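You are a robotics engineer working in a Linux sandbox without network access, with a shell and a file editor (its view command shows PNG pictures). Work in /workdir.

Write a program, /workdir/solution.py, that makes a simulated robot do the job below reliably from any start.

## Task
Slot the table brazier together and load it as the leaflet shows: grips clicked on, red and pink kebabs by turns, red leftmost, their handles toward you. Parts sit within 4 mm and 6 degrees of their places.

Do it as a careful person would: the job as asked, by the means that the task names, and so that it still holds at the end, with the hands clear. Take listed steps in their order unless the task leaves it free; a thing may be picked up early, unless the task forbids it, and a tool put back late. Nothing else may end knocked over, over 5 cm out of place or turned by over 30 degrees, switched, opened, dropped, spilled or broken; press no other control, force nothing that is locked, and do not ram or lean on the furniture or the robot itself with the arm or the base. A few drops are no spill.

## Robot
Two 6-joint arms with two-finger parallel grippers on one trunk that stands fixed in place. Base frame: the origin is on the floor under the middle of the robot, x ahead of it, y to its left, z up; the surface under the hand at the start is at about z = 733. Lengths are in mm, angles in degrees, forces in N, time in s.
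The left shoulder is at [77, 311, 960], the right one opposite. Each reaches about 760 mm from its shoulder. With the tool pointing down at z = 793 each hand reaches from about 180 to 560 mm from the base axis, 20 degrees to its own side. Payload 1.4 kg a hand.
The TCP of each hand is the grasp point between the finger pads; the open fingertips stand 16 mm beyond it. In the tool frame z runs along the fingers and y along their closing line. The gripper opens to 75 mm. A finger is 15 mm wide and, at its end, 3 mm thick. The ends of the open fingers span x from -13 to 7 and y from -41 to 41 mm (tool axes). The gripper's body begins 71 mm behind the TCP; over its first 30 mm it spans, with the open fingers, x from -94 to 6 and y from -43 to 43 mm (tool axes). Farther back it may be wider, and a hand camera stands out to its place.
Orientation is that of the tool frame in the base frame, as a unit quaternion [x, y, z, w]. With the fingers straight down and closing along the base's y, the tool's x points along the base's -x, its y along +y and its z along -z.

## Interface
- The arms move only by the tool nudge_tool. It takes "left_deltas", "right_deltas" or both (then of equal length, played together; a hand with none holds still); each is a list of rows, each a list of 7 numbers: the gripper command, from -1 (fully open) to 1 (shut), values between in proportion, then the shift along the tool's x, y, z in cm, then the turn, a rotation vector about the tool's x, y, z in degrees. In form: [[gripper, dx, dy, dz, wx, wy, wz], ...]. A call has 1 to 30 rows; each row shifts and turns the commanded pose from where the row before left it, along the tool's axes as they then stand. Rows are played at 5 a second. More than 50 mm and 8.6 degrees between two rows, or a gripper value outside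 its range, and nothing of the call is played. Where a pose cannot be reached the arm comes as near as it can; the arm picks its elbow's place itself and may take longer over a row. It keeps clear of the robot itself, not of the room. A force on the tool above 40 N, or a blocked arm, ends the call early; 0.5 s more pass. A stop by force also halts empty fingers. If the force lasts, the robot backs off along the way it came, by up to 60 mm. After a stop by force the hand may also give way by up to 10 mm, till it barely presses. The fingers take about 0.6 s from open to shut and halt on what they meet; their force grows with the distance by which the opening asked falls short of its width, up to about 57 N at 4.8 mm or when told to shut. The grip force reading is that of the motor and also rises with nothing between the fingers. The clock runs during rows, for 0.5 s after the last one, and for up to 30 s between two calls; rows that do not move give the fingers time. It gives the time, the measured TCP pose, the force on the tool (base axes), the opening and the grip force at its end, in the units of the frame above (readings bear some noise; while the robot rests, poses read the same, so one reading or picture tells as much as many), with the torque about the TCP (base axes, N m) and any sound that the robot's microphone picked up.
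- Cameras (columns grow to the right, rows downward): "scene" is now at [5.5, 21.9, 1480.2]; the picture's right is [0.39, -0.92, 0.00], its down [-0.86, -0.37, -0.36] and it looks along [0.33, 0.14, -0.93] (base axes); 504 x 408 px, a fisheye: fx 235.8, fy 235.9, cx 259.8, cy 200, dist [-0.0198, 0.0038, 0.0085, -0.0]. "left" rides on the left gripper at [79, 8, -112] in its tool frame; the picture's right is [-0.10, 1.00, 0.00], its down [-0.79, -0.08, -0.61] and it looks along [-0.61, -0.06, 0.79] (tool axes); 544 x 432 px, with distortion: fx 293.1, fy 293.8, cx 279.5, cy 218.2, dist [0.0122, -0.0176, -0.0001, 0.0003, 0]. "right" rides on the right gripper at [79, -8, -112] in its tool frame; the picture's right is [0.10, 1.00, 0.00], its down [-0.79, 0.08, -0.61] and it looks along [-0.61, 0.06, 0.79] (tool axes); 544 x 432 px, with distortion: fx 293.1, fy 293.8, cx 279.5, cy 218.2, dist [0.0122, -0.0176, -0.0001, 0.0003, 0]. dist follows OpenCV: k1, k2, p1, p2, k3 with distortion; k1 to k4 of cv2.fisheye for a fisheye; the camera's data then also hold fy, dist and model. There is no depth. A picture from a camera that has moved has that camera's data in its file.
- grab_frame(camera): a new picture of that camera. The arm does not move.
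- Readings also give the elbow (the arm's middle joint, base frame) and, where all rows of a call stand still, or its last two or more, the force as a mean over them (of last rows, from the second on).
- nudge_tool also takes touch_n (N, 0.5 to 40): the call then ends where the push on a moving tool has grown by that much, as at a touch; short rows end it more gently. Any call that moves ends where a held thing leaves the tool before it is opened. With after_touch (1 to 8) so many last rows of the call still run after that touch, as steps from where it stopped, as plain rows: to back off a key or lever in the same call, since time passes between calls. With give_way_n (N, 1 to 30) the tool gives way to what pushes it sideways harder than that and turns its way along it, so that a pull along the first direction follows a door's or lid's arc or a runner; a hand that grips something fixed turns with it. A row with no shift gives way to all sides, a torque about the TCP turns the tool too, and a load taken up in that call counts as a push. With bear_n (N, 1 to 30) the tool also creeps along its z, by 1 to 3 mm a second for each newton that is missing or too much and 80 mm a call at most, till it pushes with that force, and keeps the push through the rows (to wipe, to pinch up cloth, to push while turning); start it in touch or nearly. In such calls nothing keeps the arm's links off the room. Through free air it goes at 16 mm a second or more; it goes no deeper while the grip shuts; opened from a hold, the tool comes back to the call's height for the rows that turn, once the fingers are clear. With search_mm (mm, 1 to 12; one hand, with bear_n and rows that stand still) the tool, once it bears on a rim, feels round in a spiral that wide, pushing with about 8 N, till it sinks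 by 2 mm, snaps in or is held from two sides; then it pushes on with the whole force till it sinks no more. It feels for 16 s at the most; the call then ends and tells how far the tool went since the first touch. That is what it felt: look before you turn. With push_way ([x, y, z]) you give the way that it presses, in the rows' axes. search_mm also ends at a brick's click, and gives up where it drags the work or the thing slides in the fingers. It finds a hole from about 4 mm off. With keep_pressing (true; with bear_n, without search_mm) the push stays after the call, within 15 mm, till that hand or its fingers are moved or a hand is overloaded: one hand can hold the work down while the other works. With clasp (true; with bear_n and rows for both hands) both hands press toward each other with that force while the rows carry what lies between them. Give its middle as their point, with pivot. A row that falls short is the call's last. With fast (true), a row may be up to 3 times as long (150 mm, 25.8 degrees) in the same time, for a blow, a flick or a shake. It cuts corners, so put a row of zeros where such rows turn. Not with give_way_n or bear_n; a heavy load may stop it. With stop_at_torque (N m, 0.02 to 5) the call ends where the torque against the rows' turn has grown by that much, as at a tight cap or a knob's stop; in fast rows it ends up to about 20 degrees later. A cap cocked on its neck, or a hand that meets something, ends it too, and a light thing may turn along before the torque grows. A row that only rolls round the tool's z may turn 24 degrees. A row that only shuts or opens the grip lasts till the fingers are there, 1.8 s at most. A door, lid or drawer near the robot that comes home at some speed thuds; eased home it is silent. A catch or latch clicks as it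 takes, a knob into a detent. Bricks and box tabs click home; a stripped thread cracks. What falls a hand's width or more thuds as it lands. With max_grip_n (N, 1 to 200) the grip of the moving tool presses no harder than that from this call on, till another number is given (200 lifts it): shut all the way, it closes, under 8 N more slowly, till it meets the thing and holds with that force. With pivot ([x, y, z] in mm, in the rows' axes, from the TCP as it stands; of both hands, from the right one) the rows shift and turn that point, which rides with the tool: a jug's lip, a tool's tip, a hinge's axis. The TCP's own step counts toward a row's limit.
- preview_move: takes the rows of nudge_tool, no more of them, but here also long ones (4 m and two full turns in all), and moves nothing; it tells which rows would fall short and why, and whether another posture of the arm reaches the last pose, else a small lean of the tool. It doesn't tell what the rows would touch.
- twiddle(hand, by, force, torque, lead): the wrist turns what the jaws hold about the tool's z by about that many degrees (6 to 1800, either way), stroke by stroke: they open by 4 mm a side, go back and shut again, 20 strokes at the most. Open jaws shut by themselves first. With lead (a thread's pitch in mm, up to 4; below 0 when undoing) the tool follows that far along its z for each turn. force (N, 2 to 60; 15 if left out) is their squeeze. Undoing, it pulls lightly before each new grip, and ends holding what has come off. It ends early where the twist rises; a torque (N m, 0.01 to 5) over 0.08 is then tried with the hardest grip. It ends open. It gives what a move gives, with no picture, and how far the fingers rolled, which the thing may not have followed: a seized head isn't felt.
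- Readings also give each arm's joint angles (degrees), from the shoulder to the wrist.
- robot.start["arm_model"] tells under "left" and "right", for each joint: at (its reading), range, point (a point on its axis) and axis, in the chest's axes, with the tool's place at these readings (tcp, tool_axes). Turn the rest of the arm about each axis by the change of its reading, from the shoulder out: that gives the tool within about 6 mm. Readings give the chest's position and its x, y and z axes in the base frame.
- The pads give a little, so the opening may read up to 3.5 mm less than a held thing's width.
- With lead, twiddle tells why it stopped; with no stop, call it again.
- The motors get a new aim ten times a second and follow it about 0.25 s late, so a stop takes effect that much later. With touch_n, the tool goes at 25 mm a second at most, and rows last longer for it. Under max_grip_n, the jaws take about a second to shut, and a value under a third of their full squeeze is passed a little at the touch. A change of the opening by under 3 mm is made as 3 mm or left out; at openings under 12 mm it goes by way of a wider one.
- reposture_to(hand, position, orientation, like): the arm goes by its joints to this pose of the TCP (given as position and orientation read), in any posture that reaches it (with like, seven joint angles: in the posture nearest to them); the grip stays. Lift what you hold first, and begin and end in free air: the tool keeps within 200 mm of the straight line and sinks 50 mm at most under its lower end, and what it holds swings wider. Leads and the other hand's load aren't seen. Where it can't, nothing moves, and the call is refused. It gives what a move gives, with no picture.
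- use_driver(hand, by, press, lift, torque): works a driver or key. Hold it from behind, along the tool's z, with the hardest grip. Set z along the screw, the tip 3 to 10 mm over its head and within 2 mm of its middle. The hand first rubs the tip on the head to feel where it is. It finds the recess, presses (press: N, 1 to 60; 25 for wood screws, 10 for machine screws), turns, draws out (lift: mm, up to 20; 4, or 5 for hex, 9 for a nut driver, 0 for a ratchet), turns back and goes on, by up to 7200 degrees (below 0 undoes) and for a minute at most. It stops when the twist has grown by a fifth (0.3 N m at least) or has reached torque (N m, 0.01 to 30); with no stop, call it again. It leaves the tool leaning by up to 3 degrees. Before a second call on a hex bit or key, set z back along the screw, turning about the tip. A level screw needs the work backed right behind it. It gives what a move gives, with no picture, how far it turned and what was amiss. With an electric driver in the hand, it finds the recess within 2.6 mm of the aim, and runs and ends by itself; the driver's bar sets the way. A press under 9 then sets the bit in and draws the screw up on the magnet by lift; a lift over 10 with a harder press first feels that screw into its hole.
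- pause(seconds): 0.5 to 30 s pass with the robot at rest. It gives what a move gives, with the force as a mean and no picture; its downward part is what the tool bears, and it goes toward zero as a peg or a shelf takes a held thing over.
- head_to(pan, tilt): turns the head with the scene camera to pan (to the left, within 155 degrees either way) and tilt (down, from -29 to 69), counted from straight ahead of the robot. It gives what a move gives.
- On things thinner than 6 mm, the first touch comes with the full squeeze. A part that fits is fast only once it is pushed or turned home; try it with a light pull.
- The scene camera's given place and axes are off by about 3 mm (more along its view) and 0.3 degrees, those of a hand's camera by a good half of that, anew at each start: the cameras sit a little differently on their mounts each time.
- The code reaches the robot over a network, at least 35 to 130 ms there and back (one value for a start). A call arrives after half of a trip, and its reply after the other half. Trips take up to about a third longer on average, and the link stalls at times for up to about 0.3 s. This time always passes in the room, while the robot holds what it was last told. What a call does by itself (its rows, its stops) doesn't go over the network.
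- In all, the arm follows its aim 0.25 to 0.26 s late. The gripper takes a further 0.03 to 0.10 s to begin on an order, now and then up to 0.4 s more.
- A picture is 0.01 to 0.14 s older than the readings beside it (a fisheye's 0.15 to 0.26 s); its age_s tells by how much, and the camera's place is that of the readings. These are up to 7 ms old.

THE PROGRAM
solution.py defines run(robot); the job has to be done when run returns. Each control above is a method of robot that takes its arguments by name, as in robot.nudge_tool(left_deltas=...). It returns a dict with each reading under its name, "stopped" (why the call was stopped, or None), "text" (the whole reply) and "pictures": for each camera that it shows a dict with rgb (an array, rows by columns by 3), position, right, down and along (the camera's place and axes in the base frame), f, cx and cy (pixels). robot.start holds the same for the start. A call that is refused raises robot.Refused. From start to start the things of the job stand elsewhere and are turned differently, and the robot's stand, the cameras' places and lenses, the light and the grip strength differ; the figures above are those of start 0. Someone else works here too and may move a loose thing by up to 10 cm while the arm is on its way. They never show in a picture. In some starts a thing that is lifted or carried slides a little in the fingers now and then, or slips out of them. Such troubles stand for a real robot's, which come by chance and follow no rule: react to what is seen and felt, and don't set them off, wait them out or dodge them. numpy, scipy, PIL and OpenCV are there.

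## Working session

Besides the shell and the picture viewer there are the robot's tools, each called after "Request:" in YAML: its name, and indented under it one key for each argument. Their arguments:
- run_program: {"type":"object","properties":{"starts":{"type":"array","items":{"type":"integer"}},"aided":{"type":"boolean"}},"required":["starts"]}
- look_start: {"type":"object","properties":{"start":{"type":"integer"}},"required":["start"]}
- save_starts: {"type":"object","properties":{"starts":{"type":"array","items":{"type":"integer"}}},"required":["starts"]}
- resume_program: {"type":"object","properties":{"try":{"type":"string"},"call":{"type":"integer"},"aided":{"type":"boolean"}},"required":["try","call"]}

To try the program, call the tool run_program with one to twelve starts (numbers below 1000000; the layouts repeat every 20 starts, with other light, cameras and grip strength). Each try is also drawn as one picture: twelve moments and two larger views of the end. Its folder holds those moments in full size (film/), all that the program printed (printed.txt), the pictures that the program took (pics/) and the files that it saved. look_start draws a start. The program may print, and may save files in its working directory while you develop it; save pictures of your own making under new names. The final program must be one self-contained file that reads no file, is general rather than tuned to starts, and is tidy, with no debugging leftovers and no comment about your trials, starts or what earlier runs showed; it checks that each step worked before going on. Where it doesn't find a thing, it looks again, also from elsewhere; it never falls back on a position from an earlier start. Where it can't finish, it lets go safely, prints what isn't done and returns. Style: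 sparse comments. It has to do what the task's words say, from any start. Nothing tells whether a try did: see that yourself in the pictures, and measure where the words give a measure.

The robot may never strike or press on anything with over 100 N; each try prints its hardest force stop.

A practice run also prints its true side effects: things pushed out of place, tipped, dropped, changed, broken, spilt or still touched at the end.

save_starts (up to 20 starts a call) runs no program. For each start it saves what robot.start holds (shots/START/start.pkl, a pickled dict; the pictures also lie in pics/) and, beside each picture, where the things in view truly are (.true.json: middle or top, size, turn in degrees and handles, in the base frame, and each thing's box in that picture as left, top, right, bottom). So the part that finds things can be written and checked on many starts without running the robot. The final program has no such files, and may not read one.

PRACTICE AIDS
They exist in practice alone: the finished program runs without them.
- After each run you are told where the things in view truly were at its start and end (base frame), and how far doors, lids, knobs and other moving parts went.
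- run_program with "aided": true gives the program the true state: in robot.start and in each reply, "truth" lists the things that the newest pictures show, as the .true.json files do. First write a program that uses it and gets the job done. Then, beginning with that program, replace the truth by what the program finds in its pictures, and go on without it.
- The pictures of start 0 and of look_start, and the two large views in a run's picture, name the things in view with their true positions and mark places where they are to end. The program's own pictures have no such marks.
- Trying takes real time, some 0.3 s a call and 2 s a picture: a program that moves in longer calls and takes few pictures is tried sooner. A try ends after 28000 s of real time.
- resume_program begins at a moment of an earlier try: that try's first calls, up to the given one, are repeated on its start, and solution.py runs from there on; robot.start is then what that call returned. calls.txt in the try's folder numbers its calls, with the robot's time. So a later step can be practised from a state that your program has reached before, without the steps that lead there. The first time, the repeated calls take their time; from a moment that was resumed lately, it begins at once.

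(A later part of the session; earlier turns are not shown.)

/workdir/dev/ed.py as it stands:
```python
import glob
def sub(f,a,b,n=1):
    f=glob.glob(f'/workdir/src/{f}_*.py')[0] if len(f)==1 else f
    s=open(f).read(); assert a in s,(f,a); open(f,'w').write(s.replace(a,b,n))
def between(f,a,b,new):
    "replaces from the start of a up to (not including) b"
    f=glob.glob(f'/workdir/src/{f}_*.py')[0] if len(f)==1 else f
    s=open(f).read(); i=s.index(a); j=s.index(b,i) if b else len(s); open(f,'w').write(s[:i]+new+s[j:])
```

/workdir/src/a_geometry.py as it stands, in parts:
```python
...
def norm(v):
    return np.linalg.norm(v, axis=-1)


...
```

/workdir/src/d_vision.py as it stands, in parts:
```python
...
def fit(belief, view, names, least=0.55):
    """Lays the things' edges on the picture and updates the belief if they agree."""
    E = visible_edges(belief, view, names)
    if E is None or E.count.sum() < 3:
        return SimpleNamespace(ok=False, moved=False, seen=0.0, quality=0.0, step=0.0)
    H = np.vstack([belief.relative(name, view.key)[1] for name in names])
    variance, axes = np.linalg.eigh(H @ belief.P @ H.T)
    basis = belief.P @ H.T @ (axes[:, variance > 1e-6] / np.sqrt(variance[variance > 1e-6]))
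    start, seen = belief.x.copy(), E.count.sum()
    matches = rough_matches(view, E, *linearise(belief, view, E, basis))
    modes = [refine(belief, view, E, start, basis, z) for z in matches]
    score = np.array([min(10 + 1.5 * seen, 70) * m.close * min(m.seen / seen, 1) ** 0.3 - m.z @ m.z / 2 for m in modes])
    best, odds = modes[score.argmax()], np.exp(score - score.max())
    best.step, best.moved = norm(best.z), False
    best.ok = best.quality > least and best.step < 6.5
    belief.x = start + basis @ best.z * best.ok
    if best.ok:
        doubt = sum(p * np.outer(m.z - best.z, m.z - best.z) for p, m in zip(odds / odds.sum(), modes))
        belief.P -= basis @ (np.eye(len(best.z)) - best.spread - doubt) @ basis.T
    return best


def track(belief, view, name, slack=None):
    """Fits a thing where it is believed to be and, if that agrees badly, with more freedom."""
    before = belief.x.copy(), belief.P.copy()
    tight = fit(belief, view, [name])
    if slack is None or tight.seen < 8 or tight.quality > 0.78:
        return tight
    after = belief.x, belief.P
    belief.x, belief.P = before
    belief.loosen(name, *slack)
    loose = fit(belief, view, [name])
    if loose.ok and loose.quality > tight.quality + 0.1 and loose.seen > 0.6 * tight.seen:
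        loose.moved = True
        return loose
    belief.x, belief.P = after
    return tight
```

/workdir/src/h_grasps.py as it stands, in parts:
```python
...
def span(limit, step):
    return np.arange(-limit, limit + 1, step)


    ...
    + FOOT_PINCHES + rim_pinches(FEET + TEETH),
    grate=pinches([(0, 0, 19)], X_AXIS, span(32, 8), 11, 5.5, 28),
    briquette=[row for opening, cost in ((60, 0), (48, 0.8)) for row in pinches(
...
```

```bash
cd /workdir/dev; python3 - <<'EOF'
from ed import *
sub('d','''    best.step, best.moved = norm(best.z), False''','''    best.step, best.moved, best.bare = norm(best.z), False, E.bare''')
sub('d','''    """Fits a thing where it is believed to be and, if that agrees badly, with more freedom."""''','''    """Fits a thing where it is believed to be and, if enough of it shows and agrees badly, with more freedom."""''')
sub('d','tight.seen < 8 or tight.quality','tight.seen < 8 or tight.bare < 0.2 or tight.quality')
sub('h','span(32, 8), 11, 5.5, 28),','span(32, 8), 11, 5.5, 28, lift=90),')
EOF
cd ..; cat > dev/f.sh <<'EOF'
#!/bin/bash
grep -v -E '^\s+(File|~|\^|self\.|return|raise|if |stopped|Dev\.|Traceback)' /workdir/runs/$1/dev.log | grep -v '^$' | sed -E 's/^(CHECKPOINT [0-9]+).*( g1:\S+ g2:\S+).*/\1\2/'
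EOF
chmod +x dev/f.sh; for r in 071_start302 071_start313; do echo == $r; dev/f.sh $r | grep -B9 -A7 "lost sight" | cut -c1-220; done
```

```text
== 071_start302
    down [-0.2 -0.3 10.6 -0.1 -0.2  0.1] [-0.1  0.1 -0. ]
  [222] R S1:50/75/1.2 E1:16/77/0.6 S2:28/71/1.0 Q1*:4/71/0.5
  [223] L G:97/92/2.0 E1:49/94/2.3 S1:50/91/0.8 Q1*:16/91/1.3
    placed [ 1.  -0.2 -0.1 -0.2  0.1 -0.3]
CHECKPOINT 223 g1:7/4/90 g2:5/0/180
    choose ('left', 'briquette2') edge [  0.    7.5  13.    0.  173.9 -46.6] 28.0
    doubt {'left'} 0.22 0.22 False 0.25 [-0. -0.  0.  0. -0. -0.]
    doubt {'left'} 0.22 0.22 False 1.0 [-0. -0.  0.  0. -0. -0.]
  [227] L Q2*:22/11/0.2
f_motion.Lost: lost sight of briquette2
    fills red_kebab1:0.51 red_kebab2:0.47 red_kebab3:0.44 pink_kebab1:0.72 pink_kebab2:0.76 pink_kebab3:0.76 briquette2:-1.00 grip1:0.43 grip2:0.60
  [233] L B:19/95/1.9 Q2:17/93/0.8 E2:15/56/0.2 S1:36/95/1.0
CHECKPOINT 233 g1:7/4/90 g2:5/0/180
    choose ('right', 'briquette2') edge [-21.1   0.    4.9 179.3   0.  -15.7] 3.7
  [237] R S1:22/77/0.8 Q2*:31/94/3.5
    at grasp [0.  1.6 0.2]
    closed 35.4 [ 1.2 -0.3 -0.7  0.   0.2  0. ]
--
    pocket grip1 [(np.float64(0.54), np.float64(0.01)), (np.float64(0.35), np.float64(0.11))]
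  [267] R r2:21/91/0.8 r1:19/70/0.8 g2:17/62/1.0 T:11/96/0.5
    unsure grip2 [(np.float64(0.54), np.float64(0.01)), (np.float64(0.35), np.float64(0.11))]
  [269] R T:15/72/0.6 g2:14/97/0.6 g1:13/68/0.5 E2:24/65/1.4
    pocket grip2 [(np.float64(0.29), np.float64(-0.12)), (np.float64(0.78), np.float64(-0.67))]
    choose ('right', 'grip2') ends [  0.   12.2   7.9  61.9 -61.9  73.7] 10.7
    doubt {'right'} 0.67 0.67 False 0.25 [-0. -0. -0. -0.  0.  0.]
    doubt {'right'} 0.67 0.69 False 1.0 [-0.  -0.  -0.1  0.1  0.1  0.1]
  [272] R r1:20/95/0.4 T:13/95/0.5 p3:10/61/0.6 g2*:15/4/0.7
f_motion.Lost: lost sight of grip2
    fills red_kebab1:0.49 red_kebab2:0.48 red_kebab3:0.44 pink_kebab1:0.71 pink_kebab2:0.74 pink_kebab3:0.76 grip1:0.47 grip2:-0.76
  [278] R p1:18/97/0.4 r2:18/72/0.9 p3:16/95/0.4 r3:15/84/1.0
  [280] R r2:22/91/0.5 T:15/90/1.0 p3:15/100/1.0 B:10/92/0.9
  [285] R r2:21/74/2.2 B:14/97/0.4 T:11/97/0.3 E1:17/91/1.0
  [287] R T:16/91/0.8 r2:18/82/0.8 S1:31/85/1.4 g1:12/61/0.5
  [289] R T:16/94/0.6 G:49/67/1.1 r2:19/85/0.8 S1:35/89/0.7
    fallen grip2 [ 225.6 -235.8  740.2] 3 [ 218. -247.  743.   21.  108.  108.] 0.57 [ 230. -226.  736.  -19.  -71.  136.] 0.56 [ 231. -225.  743.   80.  -26.  -21.] 0.52 [ 219. -246.  741.  -75.   16.  -28.] 0.64
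== 071_start313
    unsure grip1 []
  [254] R g1:15/79/1.3
    pocket grip1 [(np.float64(0.41), np.float64(-0.15)), (np.float64(0.74), np.float64(-0.79))]
  [256] R S1:48/91/1.7 g2:15/58/0.4 B:16/97/0.7 T:10/83/0.3
    unsure grip2 [(np.float64(0.41), np.float64(-0.15)), (np.float64(0.74), np.float64(-0.79))]
  [258] R g2:18/71/0.7 r3:10/81/1.1 T:10/78/0.3 S1:22/79/0.4
    unsure grip2 [(np.float64(0.54), np.float64(0.01)), (np.float64(0.44), np.float64(0.11))]
  [260] R r3:20/95/1.4 g2:13/79/0.6 T:11/100/0.2 r2:13/86/1.3
    unsure grip2 [(np.float64(0.53), np.float64(0.01)), (np.float64(0.53), np.float64(0.24))]
f_motion.Lost: lost sight of grip2
    fills red_kebab1:0.50 red_kebab2:0.46 red_kebab3:0.48 pink_kebab1:0.69 pink_kebab2:0.70 pink_kebab3:0.55 grip1:0.67 grip2:0.50
  [266] R T:16/77/1.2 E2:16/97/0.6 S1:39/85/0.7 g2:13/69/0.3
CHECKPOINT 266 g1:3/0/0 g2:4/0/0
  [268] R S1:41/91/1.8 g2:16/70/0.5 T:11/97/0.2 E2:16/96/0.6
    unsure grip2 [(np.float64(0.53), np.float64(0.01)), (np.float64(0.53), np.float64(0.24))]
  [270] R r3:23/93/1.1 T:14/100/0.3 g2:14/64/0.3 B:15/100/0.3
    pocket grip2 [(np.float64(0.54), np.float64(0.0)), (np.float64(0.39), np.float64(-0.05))]
```

```bash
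cd /workdir; cat runs/068_start312/printed.txt; dev/f.sh 068_start312 | awk "/choose.*briquette/{p=1} p" | cut -c1-200 | head -120
```

```text
setback: no way to take a briquette to its place
setback: missed briquette2
setback: lost sight of grip1
setback: lost sight of grip1
setback: lost sight of grip1
setback: lost sight of grip1
setback: lost sight of grip1
the brazier is assembled and loaded
    choose ('left', 'briquette1') edge [  0.   0.   5.   0. 180.   0.] 2.2
  [286] L B:12/100/0.3 E1:15/88/1.0 Q1*:29/93/1.3
    at grasp [-0.4  1.  -0.1]
    closed 35.2 [-0.4 -0.8 -0.7  0.4  0.1  0.2]
  [291] L B:13/99/1.3 S1:27/84/1.3 E1:14/92/0.6 Q1*:28/96/0.3
    in hand 35.2 [-0.7  0.  -0.6  0.3 -0.1  0. ] 
CHECKPOINT 291 g1:10/3/90 g2:2/0/0
    put briquette1 left ('briquette', 0) [inf 2.1]
  [293] L E2:45/94/1.3 G:54/91/0.8 S2:43/94/1.1 Q1*:28/95/0.4 B*:7/33/0.5
    blind [-0.2  0.  19.8 -0.2 -0.1  0.1]
  [296] L E2:55/94/0.6 S1:52/85/2.7 S2:51/92/1.8 Q1*:15/96/0.4 B*:5/100/0.2
  [297] R G:72/80/1.6 S1:50/91/2.2 E1:24/97/0.8 Q1*:9/87/0.8 B*:21/100/1.4
    mouth [-0.2 -0.2 20.  -0.1  0.3 -0. ] [0.4 0.2 0.4 0.4 0.6 0.2]
  [299] L S2:53/90/1.7 S1:50/84/1.7 E2:49/98/1.8 Q1*:14/89/0.3
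    halt 8.719923699286937 [-0.1 -0.5  8.8 -0.3  0.2 -0.1]
    halt [-0.1 -0.5  8.8 -0.3  0.2 -0.1]
    down [-0.1 -0.5  8.8 -0.3  0.2 -0.1] [-0.2 -0.  -0. ]
  [302] R G:68/82/0.8 B:21/98/1.0 S1:50/91/0.4 Q1*:14/94/0.7
    placed [ 0.4 -0.5 -0.2  0.5  0.1  0. ]
CHECKPOINT 302 g1:10/3/90 g2:2/0/0
f_motion.Setback: no way to take a briquette to its place
    fills red_kebab1:0.40 red_kebab2:0.40 red_kebab3:0.44 pink_kebab1:0.69 pink_kebab2:0.69 pink_kebab3:0.56 briquette2:0.61 grip1:0.50 grip2:0.60
CHECKPOINT 307 g1:10/3/90 g2:2/0/0
    choose ('left', 'briquette2') edge [  0.   0.   5.   0. 180.   0.] 26.4
  [310] L B:17/100/1.0 Q2*:29/94/1.0
    at grasp [ 0. -0.  0.]
f_motion.Setback: missed briquette2
    fills red_kebab1:0.42 red_kebab2:0.42 red_kebab3:0.47 pink_kebab1:0.72 pink_kebab2:0.69 pink_kebab3:0.57 briquette2:0.60 grip1:0.56 grip2:0.66
CHECKPOINT 317 g1:10/3/90 g2:2/0/0
    choose ('right', 'briquette2') edge [ -21.1    0.     4.9   -0.  -170.    -0. ] 7.1
  [320] R B:14/98/0.4 g2:11/87/1.2 Q2*:27/98/0.7
    at grasp [ 1.3 -0.1 -0.5]
    closed 35.5 [ 0.7 -0.3 -0.6 -0.1 -0.  -0.2]
  [326] R g2:12/82/1.1 B:14/99/1.5 Q2*:20/100/1.2
    in hand 35.5 [ 1.9  0.1 -0.8 -0.1  0.2  0.2] 
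CHECKPOINT 326 g1:10/3/90 g2:2/0/0
    put briquette2 right ('briquette', 1) [2.4 inf]
  [328] R E1:42/88/3.1 G:48/94/1.0 S2:36/97/2.7 Q2*:21/97/0.4 B*:14/82/0.4
    blind [-0.1 -0.1 20.2  0.3  0.   0. ]
  [331] R E1:52/96/0.6 S2:44/83/1.0 S1:42/85/1.0 Q2*:11/87/0.4 B*:11/87/0.6
  [332] L G:50/88/1.2 S1:35/84/1.5 S2:25/61/0.8 Q2*:8/91/0.7 B*:3/100/0.5
    mouth [-0.5 -0.4 20.3  0.2 -0.6  0. ] [0.5 0.3 0.5 0.5 0.7 0.3]
  [334] R E1:55/95/3.1 S1:44/83/1.1 S2:43/88/2.0 Q2*:6/97/0.1
    halt 9.552609202367535 [-0.8 -0.5  9.1 -0.1  0.5 -0.3]
    halt [ 0.4 -0.1  8.7  0.1 -0.1 -0.1]
    down [ 0.4 -0.1  8.7  0.1 -0.1 -0.1] [ 0.   0.1 -0.2]
  [338] L G:51/84/0.4 S1:35/78/1.1 S2:32/61/0.6 Q2*:17/95/0.7
    placed [ 0.7 -0.1 -0.2 -0.7 -0.  -0. ]
CHECKPOINT 338 g1:10/3/90 g2:2/0/0
  [341] R r3:21/94/2.9 p2:14/83/0.9 g1:15/62/1.0 T:11/78/0.9
    unsure grip1 []
    doubt {'right'} 0.68 0.7 False 0.25 [-0.  -0.   0.   0.1  0.1 -0. ]
    doubt {'right'} 0.68 0.73 False 1.0 [-0.  -0.2 -0.   0.4  0.   0. ]
  [343] R T:15/73/0.4 g1:16/42/0.8 r1:7/82/1.7 r3:7/100/0.7
    pocket grip1 [(np.float64(0.43), np.float64(0.0)), (np.float64(0.73), np.float64(-0.68))]
  [345] R p3:23/99/2.3 r2:21/97/1.2 T:14/97/0.7 g2:14/58/0.7
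    unsure grip2 [(np.float64(0.43), np.float64(0.0)), (np.float64(0.73), np.float64(-0.68))]
    doubt {'right'} 0.71 0.71 False 0.25 [-0.1 -0.1  0.   0.1 -0.   0. ]
    doubt {'right'} 0.71 0.77 False 1.0 [ 0.  -0.5  0.2  0.2 -0.2 -0. ]
  [347] R r1:20/78/1.1 g2:13/54/0.2 T:11/91/0.3 E1:22/66/1.4
    pocket grip2 [(np.float64(0.36), np.float64(0.0)), (np.float64(0.6), np.float64(0.74))]
    choose ('right', 'grip1') width [   0.    11.5   13.     0.   127.3 -127.3] 24.6
  [350] R p2:21/95/1.4 T:16/99/0.3 g2:16/94/1.0 g1*:14/94/0.7
    at grasp [-0.1  0.5  0.2]
    closed 25.0 [ 0.2  0.9 -0.   0.2 -0.1 -0.4]
  [356] R p2:18/100/0.9 T:15/99/0.4 g2:15/94/1.1 g1*:13/93/1.0
    in hand 25.0 [-0.3 -0.  -0.7  0.  -0.5 -0.2] 
CHECKPOINT 356 g1:1/0/0 g2:1/0/0
    put grip1 right ('grip', 0) [inf inf]
    relay [246.7   6.7 739.2  72.9  63.6  63.5] [40.9 40.4 40.5 40.4 41.3 40.5 40.4 40.7] 14.756052552422691
  [358] R S1:56/84/2.2 g1*:13/100/0.4
  [364] R S1:53/86/2.2 G:28/71/0.6 g1*:13/80/0.8
CHECKPOINT 364 g1:2/0/0 g2:1/0/0
    choose ('right', 'grip1') ends [  0.   12.6  14.6  83.7 -83.7  58.6] 14.1
  [367] R S1:90/89/2.6 g1*:0/0/0.0
f_motion.Lost: lost sight of grip1
    fills red_kebab1:0.45 red_kebab2:0.42 red_kebab3:0.50 pink_kebab1:0.69 pink_kebab2:0.70 pink_kebab3:0.56 grip1:0.47 grip2:0.48
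  [374] L E1:22/81/1.5 S1:53/92/1.0 r2:16/65/0.5 g1:12/75/0.7
CHECKPOINT 374 g1:2/0/0 g2:1/0/0
  [377] R B:19/96/1.9 g1:18/75/1.3 S1:43/86/1.2 T:6/96/0.1
    unsure grip1 [(np.float64(0.36), np.float64(0.0)), (np.float64(0.6), np.float64(0.74))]
  [380] L S1:43/91/1.0 g1:14/57/0.8 B:8/99/0.5
    pocket grip1 [(np.float64(0.38), np.float64(0.01)), (np.float64(0.76), np.float64(0.8))]
    choose ('right', 'grip2') ends [  0.   12.2   5.6  54.3 -54.3  77.6] 12.1
  [384] R p3:12/99/1.0 g2*:11/84/1.5
    at grasp [0.  0.2 0.4]
    closed 59.2 [-0.4 -0.2  0.  -0.2 -0.2  0.1]
  [389] R p3:17/95/0.8 p1:11/93/0.8 g1:9/100/1.1 g2*:10/100/0.4
    in hand 59.2 [-0.4  0.1 -0.  -0.  -0.5 -0. ] 
CHECKPOINT 389 g1:3/1/1 g2:3/1/1
    put grip2 right ('grip', 0) [inf inf]
  [391] R G:103/93/1.0 E2:19/96/0.6 B:8/91/0.9 g2*:10/100/0.3
  [394] L g2*:11/79/1.3
  [396] L g2*:15/87/1.4
    taking [0.4 0.6 1.1]
    closed 12.2 [ 1.3  0.9 -0.5 -0.   0.4 -0.2]
  [404] L g2*:15/91/0.9
CHECKPOINT 404 g1:3/1/1 g2:4/0/16
    put grip2 left ('grip', 0) [0.3 inf]
  [406] L G:111/83/1.9 S2:52/87/1.4 Q1:20/76/2.0 g2*:14/94/0.5 E2*:16/100/0.8
    blind [-0.8  0.2 24.3  0.2 -0.2  0.2]
  [409] L G:109/83/1.2 S2:47/71/1.2 S1:33/98/0.9 g2*:14/98/0.8 E2*:16/93/1.7
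  [410] R G:118/91/1.8 S2:51/86/1.2 Q1:23/93/0.9 g2*:10/98/1.4 E2*:21/96/1.1
    mouth [ 0.2  0.  24.9  0.4 -0.   0.1] [0.3 0.3 0.3 0.4 0.6 0.4]
    dip (0, 0) [ 0.2  0.5 15.2 -0.2  0.5 -0.2] [-0.3 -0.6  4.2]
    dip (0, 0.7) [ 0.3  0.8  9.9 -0.1 -0.1  0. ] [-0.2 -0.1 -1.1]
    down [ 0.4  0.8 -0.4  0.1  0.  -0.4] [-0.4 -0.8  2.6]
    press 6 [407.8 149.8 871.1  -0.6 169.5  -0.1] [-0.4 -0.8  2.6] [3.2, -2.4, 11.7]
    press 0.0 [407.4 150.2 869.1  -0.6 170.    0.1] [-0.7 -0.5  1.2] [-4.9, 1.6, 12.2]
  [425] R G:118/91/1.0 S2:51/84/0.4 E2:17/90/0.6 g2*:12/99/0.4
    placed [ 0.2  0.  -0.2  0.2  0.1 -0.1]
CHECKPOINT 425 g1:3/1/1 g2:5/0/0
    choose ('right', 'grip1') ends [  0.   12.8  14.6  83.7 -83.7  58.6] 17.2
  [429] R S1:91/89/2.5 g1*:0/0/0.0
f_motion.Lost: lost sight of grip1
    fills red_kebab1:0.42 red_kebab2:0.45 red_kebab3:0.48 pink_kebab1:0.73 pink_kebab2:0.67 pink_kebab3:0.55 grip1:0.52
  [436] L S1:52/91/0.8 B:21/92/1.9 G:40/71/0.8 g1:12/80/0.5
CHECKPOINT 436 g1:3/1/1 g2:5/0/0
  [438] L S1:65/89/1.2 G:41/74/1.8 g1:14/85/1.1 S2:28/71/0.7
    unsure grip1 [(np.float64(0.38), np.float64(0.01)), (np.float64(0.76), np.float64(0.8))]
```

```bash
cd /workdir; ls; wc -l src/*; cat src/i_handling.py
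```

```text
bak
dev
pics
runs
shots
solution.py
src
start0
truths.txt
v
      0 src/__pycache__
    165 src/a_geometry.py
    264 src/b_shapes.py
    189 src/c_belief.py
    253 src/d_vision.py
    436 src/e_search.py
    297 src/f_motion.py
    291 src/g_looking.py
    200 src/h_grasps.py
    316 src/i_handling.py
    512 src/j_job.py
   2923 total
from h_grasps import *  # DEV


# ---------------------------------------------------------------- handling

def shows(found):
    return found.ok and found.seen > 5


def lengthwise(name, sigma):
    """The doubt about how far a skewer reaches; none for other things."""
    return [sigma * ("kebab" in name), 0, 0, 0, 0, 0]


class Handler(Finder):
    """Picks things up, passes them from hand to hand and puts them down."""

    def __init__(self, robot):
        super().__init__(robot)
        self.grasp, self.placed, self.missed = {}, {}, []

    def slack(self, name):
        hand = self.belief.things[name].parent
        if hand not in HANDS:
            return super().slack(name)
        rock = 0.3 if self.grasp[hand].style == "flat" and "plate" in name else 1.5
        return [4, 0.5, 4, rock, 8, rock], self.belief.pose(hand)

    def play(self, hand, commands, **options):
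        """Also notices when a part has slipped out of the fingers."""
        B, stopped = self.belief, super().play(hand, commands, **options)
        if stopped and B.held(hand):
            self.take(self.robot.pause(seconds=1.5))
        for holder, name in [(holder, name) for holder in HANDS for name in B.held(holder) if name != "base"]:
            if B.opening[holder] < max(1, self.grasp[holder].width - 8):
                self.give_up_on(name)
                self.relax(holder)
                raise Setback(f"{name} has slipped out of the fingers")
        return stopped

    def observe(self, camera, focus=(), extra=3):
        """A hand that holds a skewer by the meat looks along it, so its picture doesn't tell how far it reaches."""
        B, fits = self.belief, super().observe(camera, focus, extra)
        for name in B.held(camera):
            g = self.grasp[camera]
            if "kebab" in name and g.style == "edge":
                pinched = shift(*g.held[:3, 3])
                B.loosen(name, lengthwise(name, 20))
                B.constrain(name, camera, inv(g.held) @ pinched, [4, 99, 99, 99, 99, 99], pinched)
        return fits

    def confirm(self, name, *cameras):
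        """Makes sure by the first camera that shows it well that the thing is where it is believed to be."""
        if not any(shows(self.observe(camera, [name])[name]) for camera in cameras):
            raise Lost(name)

    def find_in_hand(self, hand, name):
        """Finds a held thing that may have slid or swung round between the fingers."""
        B, trials = self.belief, []
        shots = [SimpleNamespace(view=self.picture(hand), joints=B.joints)]
        for angle in range(-75, 76, 15):
            trial = copy.deepcopy(B)
            trial.things[name].local = turn("y", angle) @ B.things[name].local
            trial.loosen(name, [8, 1, 8, 3, 12, 3], B.pose(hand))
            trials.append((max(recall(trial, shots, name), 0.5) - abs(angle) / 700, trial))
        adopt_best(B, trials)
        self.confirm(name, "scene", hand)

    def close_on(self, hand, name, g):
        B = self.belief
        width = self.jaws(hand, 0, g.force)
        note("closed", width, to_vector(B.relative(name, hand, g.pose)[0]))  # DEV
        if not max(g.width - 6, 1) < width < g.width + (13 if g.style == "skew" else 4):
            self.jaws(hand, g.opening, g.force)
            return False
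        B.attach(name, hand)
        self.grasp[hand] = g
        if g.style == "skew":
            B.put(name, KINDS[name], inv(g.held), [0.01] * 6, hand)
            B.loosen(name, [3, 0.5, 2.5, 3, 4, 1], B.pose(hand))
        else:
            B.things[name].local = B.things[name].local @ g.pose @ inv(g.held)
            B.loosen(name, [0.7, 4, 0.7, 4, 1, 4], B.pose(hand))
            B.constrain(name, hand, np.eye(4), [99, 0.3, 99, 3 if g.style == "edge" else 0.4, 99, 0.6], g.held)
        return True

    def let_go(self, hand, name, parent=None, resting=True):
        self.belief.attach(name, parent)
        if resting:
            self.relax(hand)
        self.jaws(hand, self.grasp[hand].opening, self.grasp[hand].force)
        self.trim[hand] = np.zeros(6)

    def seize(self, hand, name, g):
        """Looks at the thing from above, goes down and shuts the fingers on it."""
        B = self.belief

        def over(height, depth=-g.run):
            return shift(z=height) @ B.pose(name) @ g.pose @ shift(z=depth)

        high = max(headroom(B, name, B.pose(name), over(0)), 20)
        self.missed.append((hand, name, g.pose))
        self.park(OTHER[hand])
        self.jaws(hand, g.opening)
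        for _ in range(3):
            self.go(hand, over(high))
            self.confirm(name, hand)
            if gap(B.pose(hand), over(high))[0] < 8:
                break
        self.settle(hand, over(high), 2)
        self.glide(hand, over(0), 70)
        if gap(B.pose(hand), over(0))[0] < 7:
            self.settle(hand, over(0), 1.5)
            self.glide(hand, over(0, g.push), 40, contact=True)
        note("at grasp", self.lag(hand))  # DEV
        if gap(B.pose(hand), over(0, 0))[0] > 6 + g.push or not self.close_on(hand, name, g):
            self.glide(hand, over(max((B.pose(hand) - over(0))[2, 3], 0)))
            self.glide(hand, over(high))
            raise Setback(f"missed {name}")
        self.missed.pop()

    def pick(self, hand, name, g):
        B = self.belief
        self.seize(hand, name, g)
        T, self.origin[name] = B.pose(hand), B.pose(name)
        self.fallen.pop(name, None)
        if self.glide(hand, shift(z=max(headroom(B, name, B.pose(name), T), g.lift)) @ T, 50):
            raise Setback(f"{name} did not come along")
        self.confirm(name, hand, "scene")
        if KINDS[name] in ON_EDGE:
            settle_blade(B, [SimpleNamespace(view=self.view, joints=B.joints)], name, 0.1)
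        note("in hand", B.opening[hand], to_vector(B.relative(name, hand, g.held)[0]), B.on_edge or "")  # DEV

    def meeting(self, giver, name, choices, costs):
        """A pose in the air at which the other hand can take the thing, and its grasp there; or None."""
        B, taker = self.belief, OTHER[giver]
        local = B.relative(name, giver)[0]
        costs = taking_costs(giver, self.grasp[giver], local, choices, costs)
        usable = [k for k in np.argsort(costs)[:24] if np.isfinite(costs[k])]
        joints = self.rng.uniform((-70, 0, 0, -20, -70, -110), (10, 0, 0, 100, 70, 110), (1500, 6))
        tools = forward(giver, joints * (SIDE[giver], 1, 1, 1, 1, 1))
        tools[:, :3, 3] = self.rng.uniform((320, -90, 920), (470, 130, 1030), (len(tools), 3))
        spare = B.solve(giver, tools @ shift(z=-40))[1]
        spare = np.minimum(spare, B.solve(giver, tools)[1])
        tools, spare = tools[spare > 8], spare[spare > 8]
        taking = tools[:, None] @ local @ choices.pose[usable]
        theirs = np.minimum(B.solve(taker, taking)[1], B.solve(taker, taking @ shift(z=-55))[1])
        spare = np.minimum(spare[:, None], theirs)
        cost = np.where(spare > 8, 40 / spare, np.inf) + costs[usable]
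        cost += 1.5 * (tools[:, None, 2, 2] + taking[..., 2, 2])
        before = dict(B.joints)
        try:
            for i, k in zip(*np.unravel_index(np.argsort(cost, None)[:80], cost.shape)):
                g = choices[usable[k]]
                B.joints[giver] = B.solve(giver, tools[i])[0]
                both = np.array([taking[i, k], taking[i, k] @ shift(z=-55)])
                if (np.isfinite(cost[i, k]) and clearance(B, giver, tools[i], ignore=[taker]) > 25
                        and clearance(B, taker, both, g.opening, [name, giver]).min() > 25
                        and clearance(B, taker, both, g.opening, [name]).min() > 6):
                    return tools[i], g
        finally:
            B.joints.update(before)
        return None

    def hand_over(self, giver, name, T, g):
        B, taker = self.belief, OTHER[giver]

        def before(distance):
            return B.pose(name) @ g.pose @ shift(z=-distance)

        self.park(taker)
        self.go(giver, T)
        self.confirm(name, giver, "scene")
        self.jaws(taker, g.opening)
        self.go(taker, before(55))
        self.confirm(name, taker, giver)
        self.glide(taker, before(42), 60, within=2)
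        self.observe(taker, [name])
        self.settle(taker, before(42), 2)
        self.glide(taker, before(0), 50, contact=True)
        note("taking", self.lag(taker))  # DEV
        if not self.close_on(taker, name, g):
            self.glide(taker, B.pose(taker) @ shift(z=-55))
            raise Setback(f"missed {name}")
        self.follow(taker, [B.joints[taker]], contact=True)
        self.relax(giver)
        self.jaws(giver, self.grasp[giver].opening)
        self.glide(giver, B.pose(giver) @ shift(z=-40))
        self.park(giver)
        self.confirm(name, taker, "scene")

    def press(self, hand):
        """Pushes straight down, harder and harder, till a snap has been heard."""
        for force in (6, 12, 18, 24, 29, 33):
            if "snap" in self.heard or self.bear(hand, force):
                break
        if self.belief.pressing[hand]:
            self.bear(hand, 0.0)
        return "snap" in self.heard

    def bear(self, hand, force):
        self.belief.pressing[hand] = force
        note("press", force, to_vector(self.belief.pose(hand)), self.lag(hand), self.reply[hand + "_wrist_force"])  # DEV
        return self.follow(hand, [self.aim[hand]], contact=True)

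    def lower(self, hand, name, T):
        """Sets the held thing down at T, outside the brazier."""
        B = self.belief

        def over(height):
            return shift(z=height) @ T @ inv(B.relative(name, hand)[0])

        self.park(OTHER[hand])
        self.go(hand, over(50))
        self.observe(hand, [name])
        self.glide(hand, over(10), 60, within=2)
        self.glide(hand, over(-1), 40, contact=True)
        if (B.pose(name) - T)[2, 3] > 4:
            raise Setback(f"{name} does not reach the table")
        self.let_go(hand, name)
        enter(B, name, B.things[name].kind, settled(B.shape(name), T), 3)
        self.glide(hand, shift(z=60) @ B.pose(hand))
        self.confirm(name, hand, "scene")

    def misfit(self, name, place):
        return to_vector(inv(place.pose) @ self.belief.relative(name, place.on)[0])

    def compare(self, name, other, cameras):
        """Measures where the held thing is against another, in pictures from several sides."""
        views, fits = [], []
        for camera in cameras:
            fits.append(self.observe(camera, [name, other])[name])
            for view in views * fits[-1].moved:
                fit(self.belief, view, [name])
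                self.explain(view)
            views.append(self.view)
        if not any(map(shows, fits)):
            raise Lost(name)

    def put(self, hand, name, place):
        """Lowers the held thing into its place and lets go."""
        B, helper, stage = self.belief, OTHER[hand], place.stage
        focus = [name, place.on]

        def over(height, aside=(0, 0)):
            seat = B.pose(place.on) @ place.pose @ shift(*aside) @ place.slant
            return shift(z=height) @ seat @ inv(B.relative(name, hand)[0])

        def dips(aside):
            self.glide(hand, over(stage.entry + 4, aside), 40, within=0.6)
            self.glide(hand, over(stage.entry - stage.dip, aside), 25, contact=True)
            note("dip", aside, self.misfit(name, place), self.lag(hand))  # DEV
            return self.misfit(name, place)[2] < stage.entry - 0.6 * stage.dip

        self.park(helper)
        self.go(hand, over(stage.rise))
        if place.on != "base":
            B.loosen(place.on, [0.2, 0.2, 0.2, 0.7, 0.1, 0.1])
        support = self.observe(hand, focus)[place.on]
        if support.seen > 8 and not support.ok:
            self.confirm("base", "scene")
        self.settle(hand, over(stage.rise), 3)
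        B.loosen(name, [1, 0.2, 1, 0.2, 1, 0.2], B.pose(hand))
        mouth = carry(B.pose(place.on) @ place.pose, [(B.shape(name).middle[0], 0, stage.entry)])
        H = B.relative(name, place.on)[1]
        posted = any(self.aim_camera(helper, mouth, focus, H, (190, far), margin)
                     for far, margin in ((320, 45), (380, 45), (380, 34)))
        cameras, trim = [hand, helper if posted else "scene"], self.trim[hand]
        for _ in range(3):
            self.trim[hand] = trim
            self.glide(hand, over(stage.entry + 8), 60, within=2)
            note("blind", self.misfit(name, place))  # DEV
            self.compare(name, place.on, cameras)
            note("mouth", self.misfit(name, place), B.spread(name, place.on))  # DEV
            self.heard = ""
            if not stage.dip:
                self.settle(hand, over(stage.entry + 8), 0.8)
            elif not any(map(dips, stage.hops)):
                continue
            if place.on != "base":
                # The support rocks in its sockets; the part takes it along to where it stands upright.
                B.put(place.on, KINDS[place.on], self.placed[place.on].pose, [0.5] * 6, "base")
            halt = max(stage.halt, stage.rails - lowest(hand, over(0)[None], np.array([40.0]))[0])
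            if stage.halt:
                self.glide(hand, over(halt), 40)
                self.observe(hand, [name])
                note("halt", halt, self.misfit(name, place))  # DEV
                self.settle(hand, over(halt), 0.8)
                note("halt", self.misfit(name, place))  # DEV
            for height in stage.steps:
                self.glide(hand, over(height), 40, contact=True)
                if self.misfit(name, place)[2] > height + 7:
                    break
            short = self.misfit(name, place)[2] - place.slant[2, 3]
            note("down", self.misfit(name, place), self.lag(hand))  # DEV
            if "snap" in self.heard or short < stage.safe and (not stage.snap or self.press(hand)):
                break
        else:
            self.glide(hand, over(stage.rise))
            raise Setback(f"{name} does not go in")
        self.let_go(hand, name, "base", bool(stage.steps))
        self.placed[name] = place
        B.things[name].local = B.things[name].local @ inv(place.slant)
        sinking = [1, 1, 2 + max(short, 0), 2, 2, 1]
        B.loosen(name, np.add(sinking, lengthwise(name, 2)))
        B.constrain(name, place.on, place.pose, stage.play)
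        rise = max(headroom(B, name, B.pose(name), B.pose(hand)) + 10, stage.rise / 2)
        aside = 1.3 * (B.pose(name) @ place.slant)[:2, 2] * rise
        self.glide(hand, shift(*aside, rise) @ B.pose(hand), 70)
        found = self.observe(cameras[-1], [name])[name]
        if found.seen > 25 and not found.ok:
            B.loosen(name, sinking)
            raise Lost(name)
        if not shows(found):
            self.confirm(name, hand, "scene")
        note("placed", self.misfit(name, place))  # DEVwc: src/__pycache__: Is a directory
```

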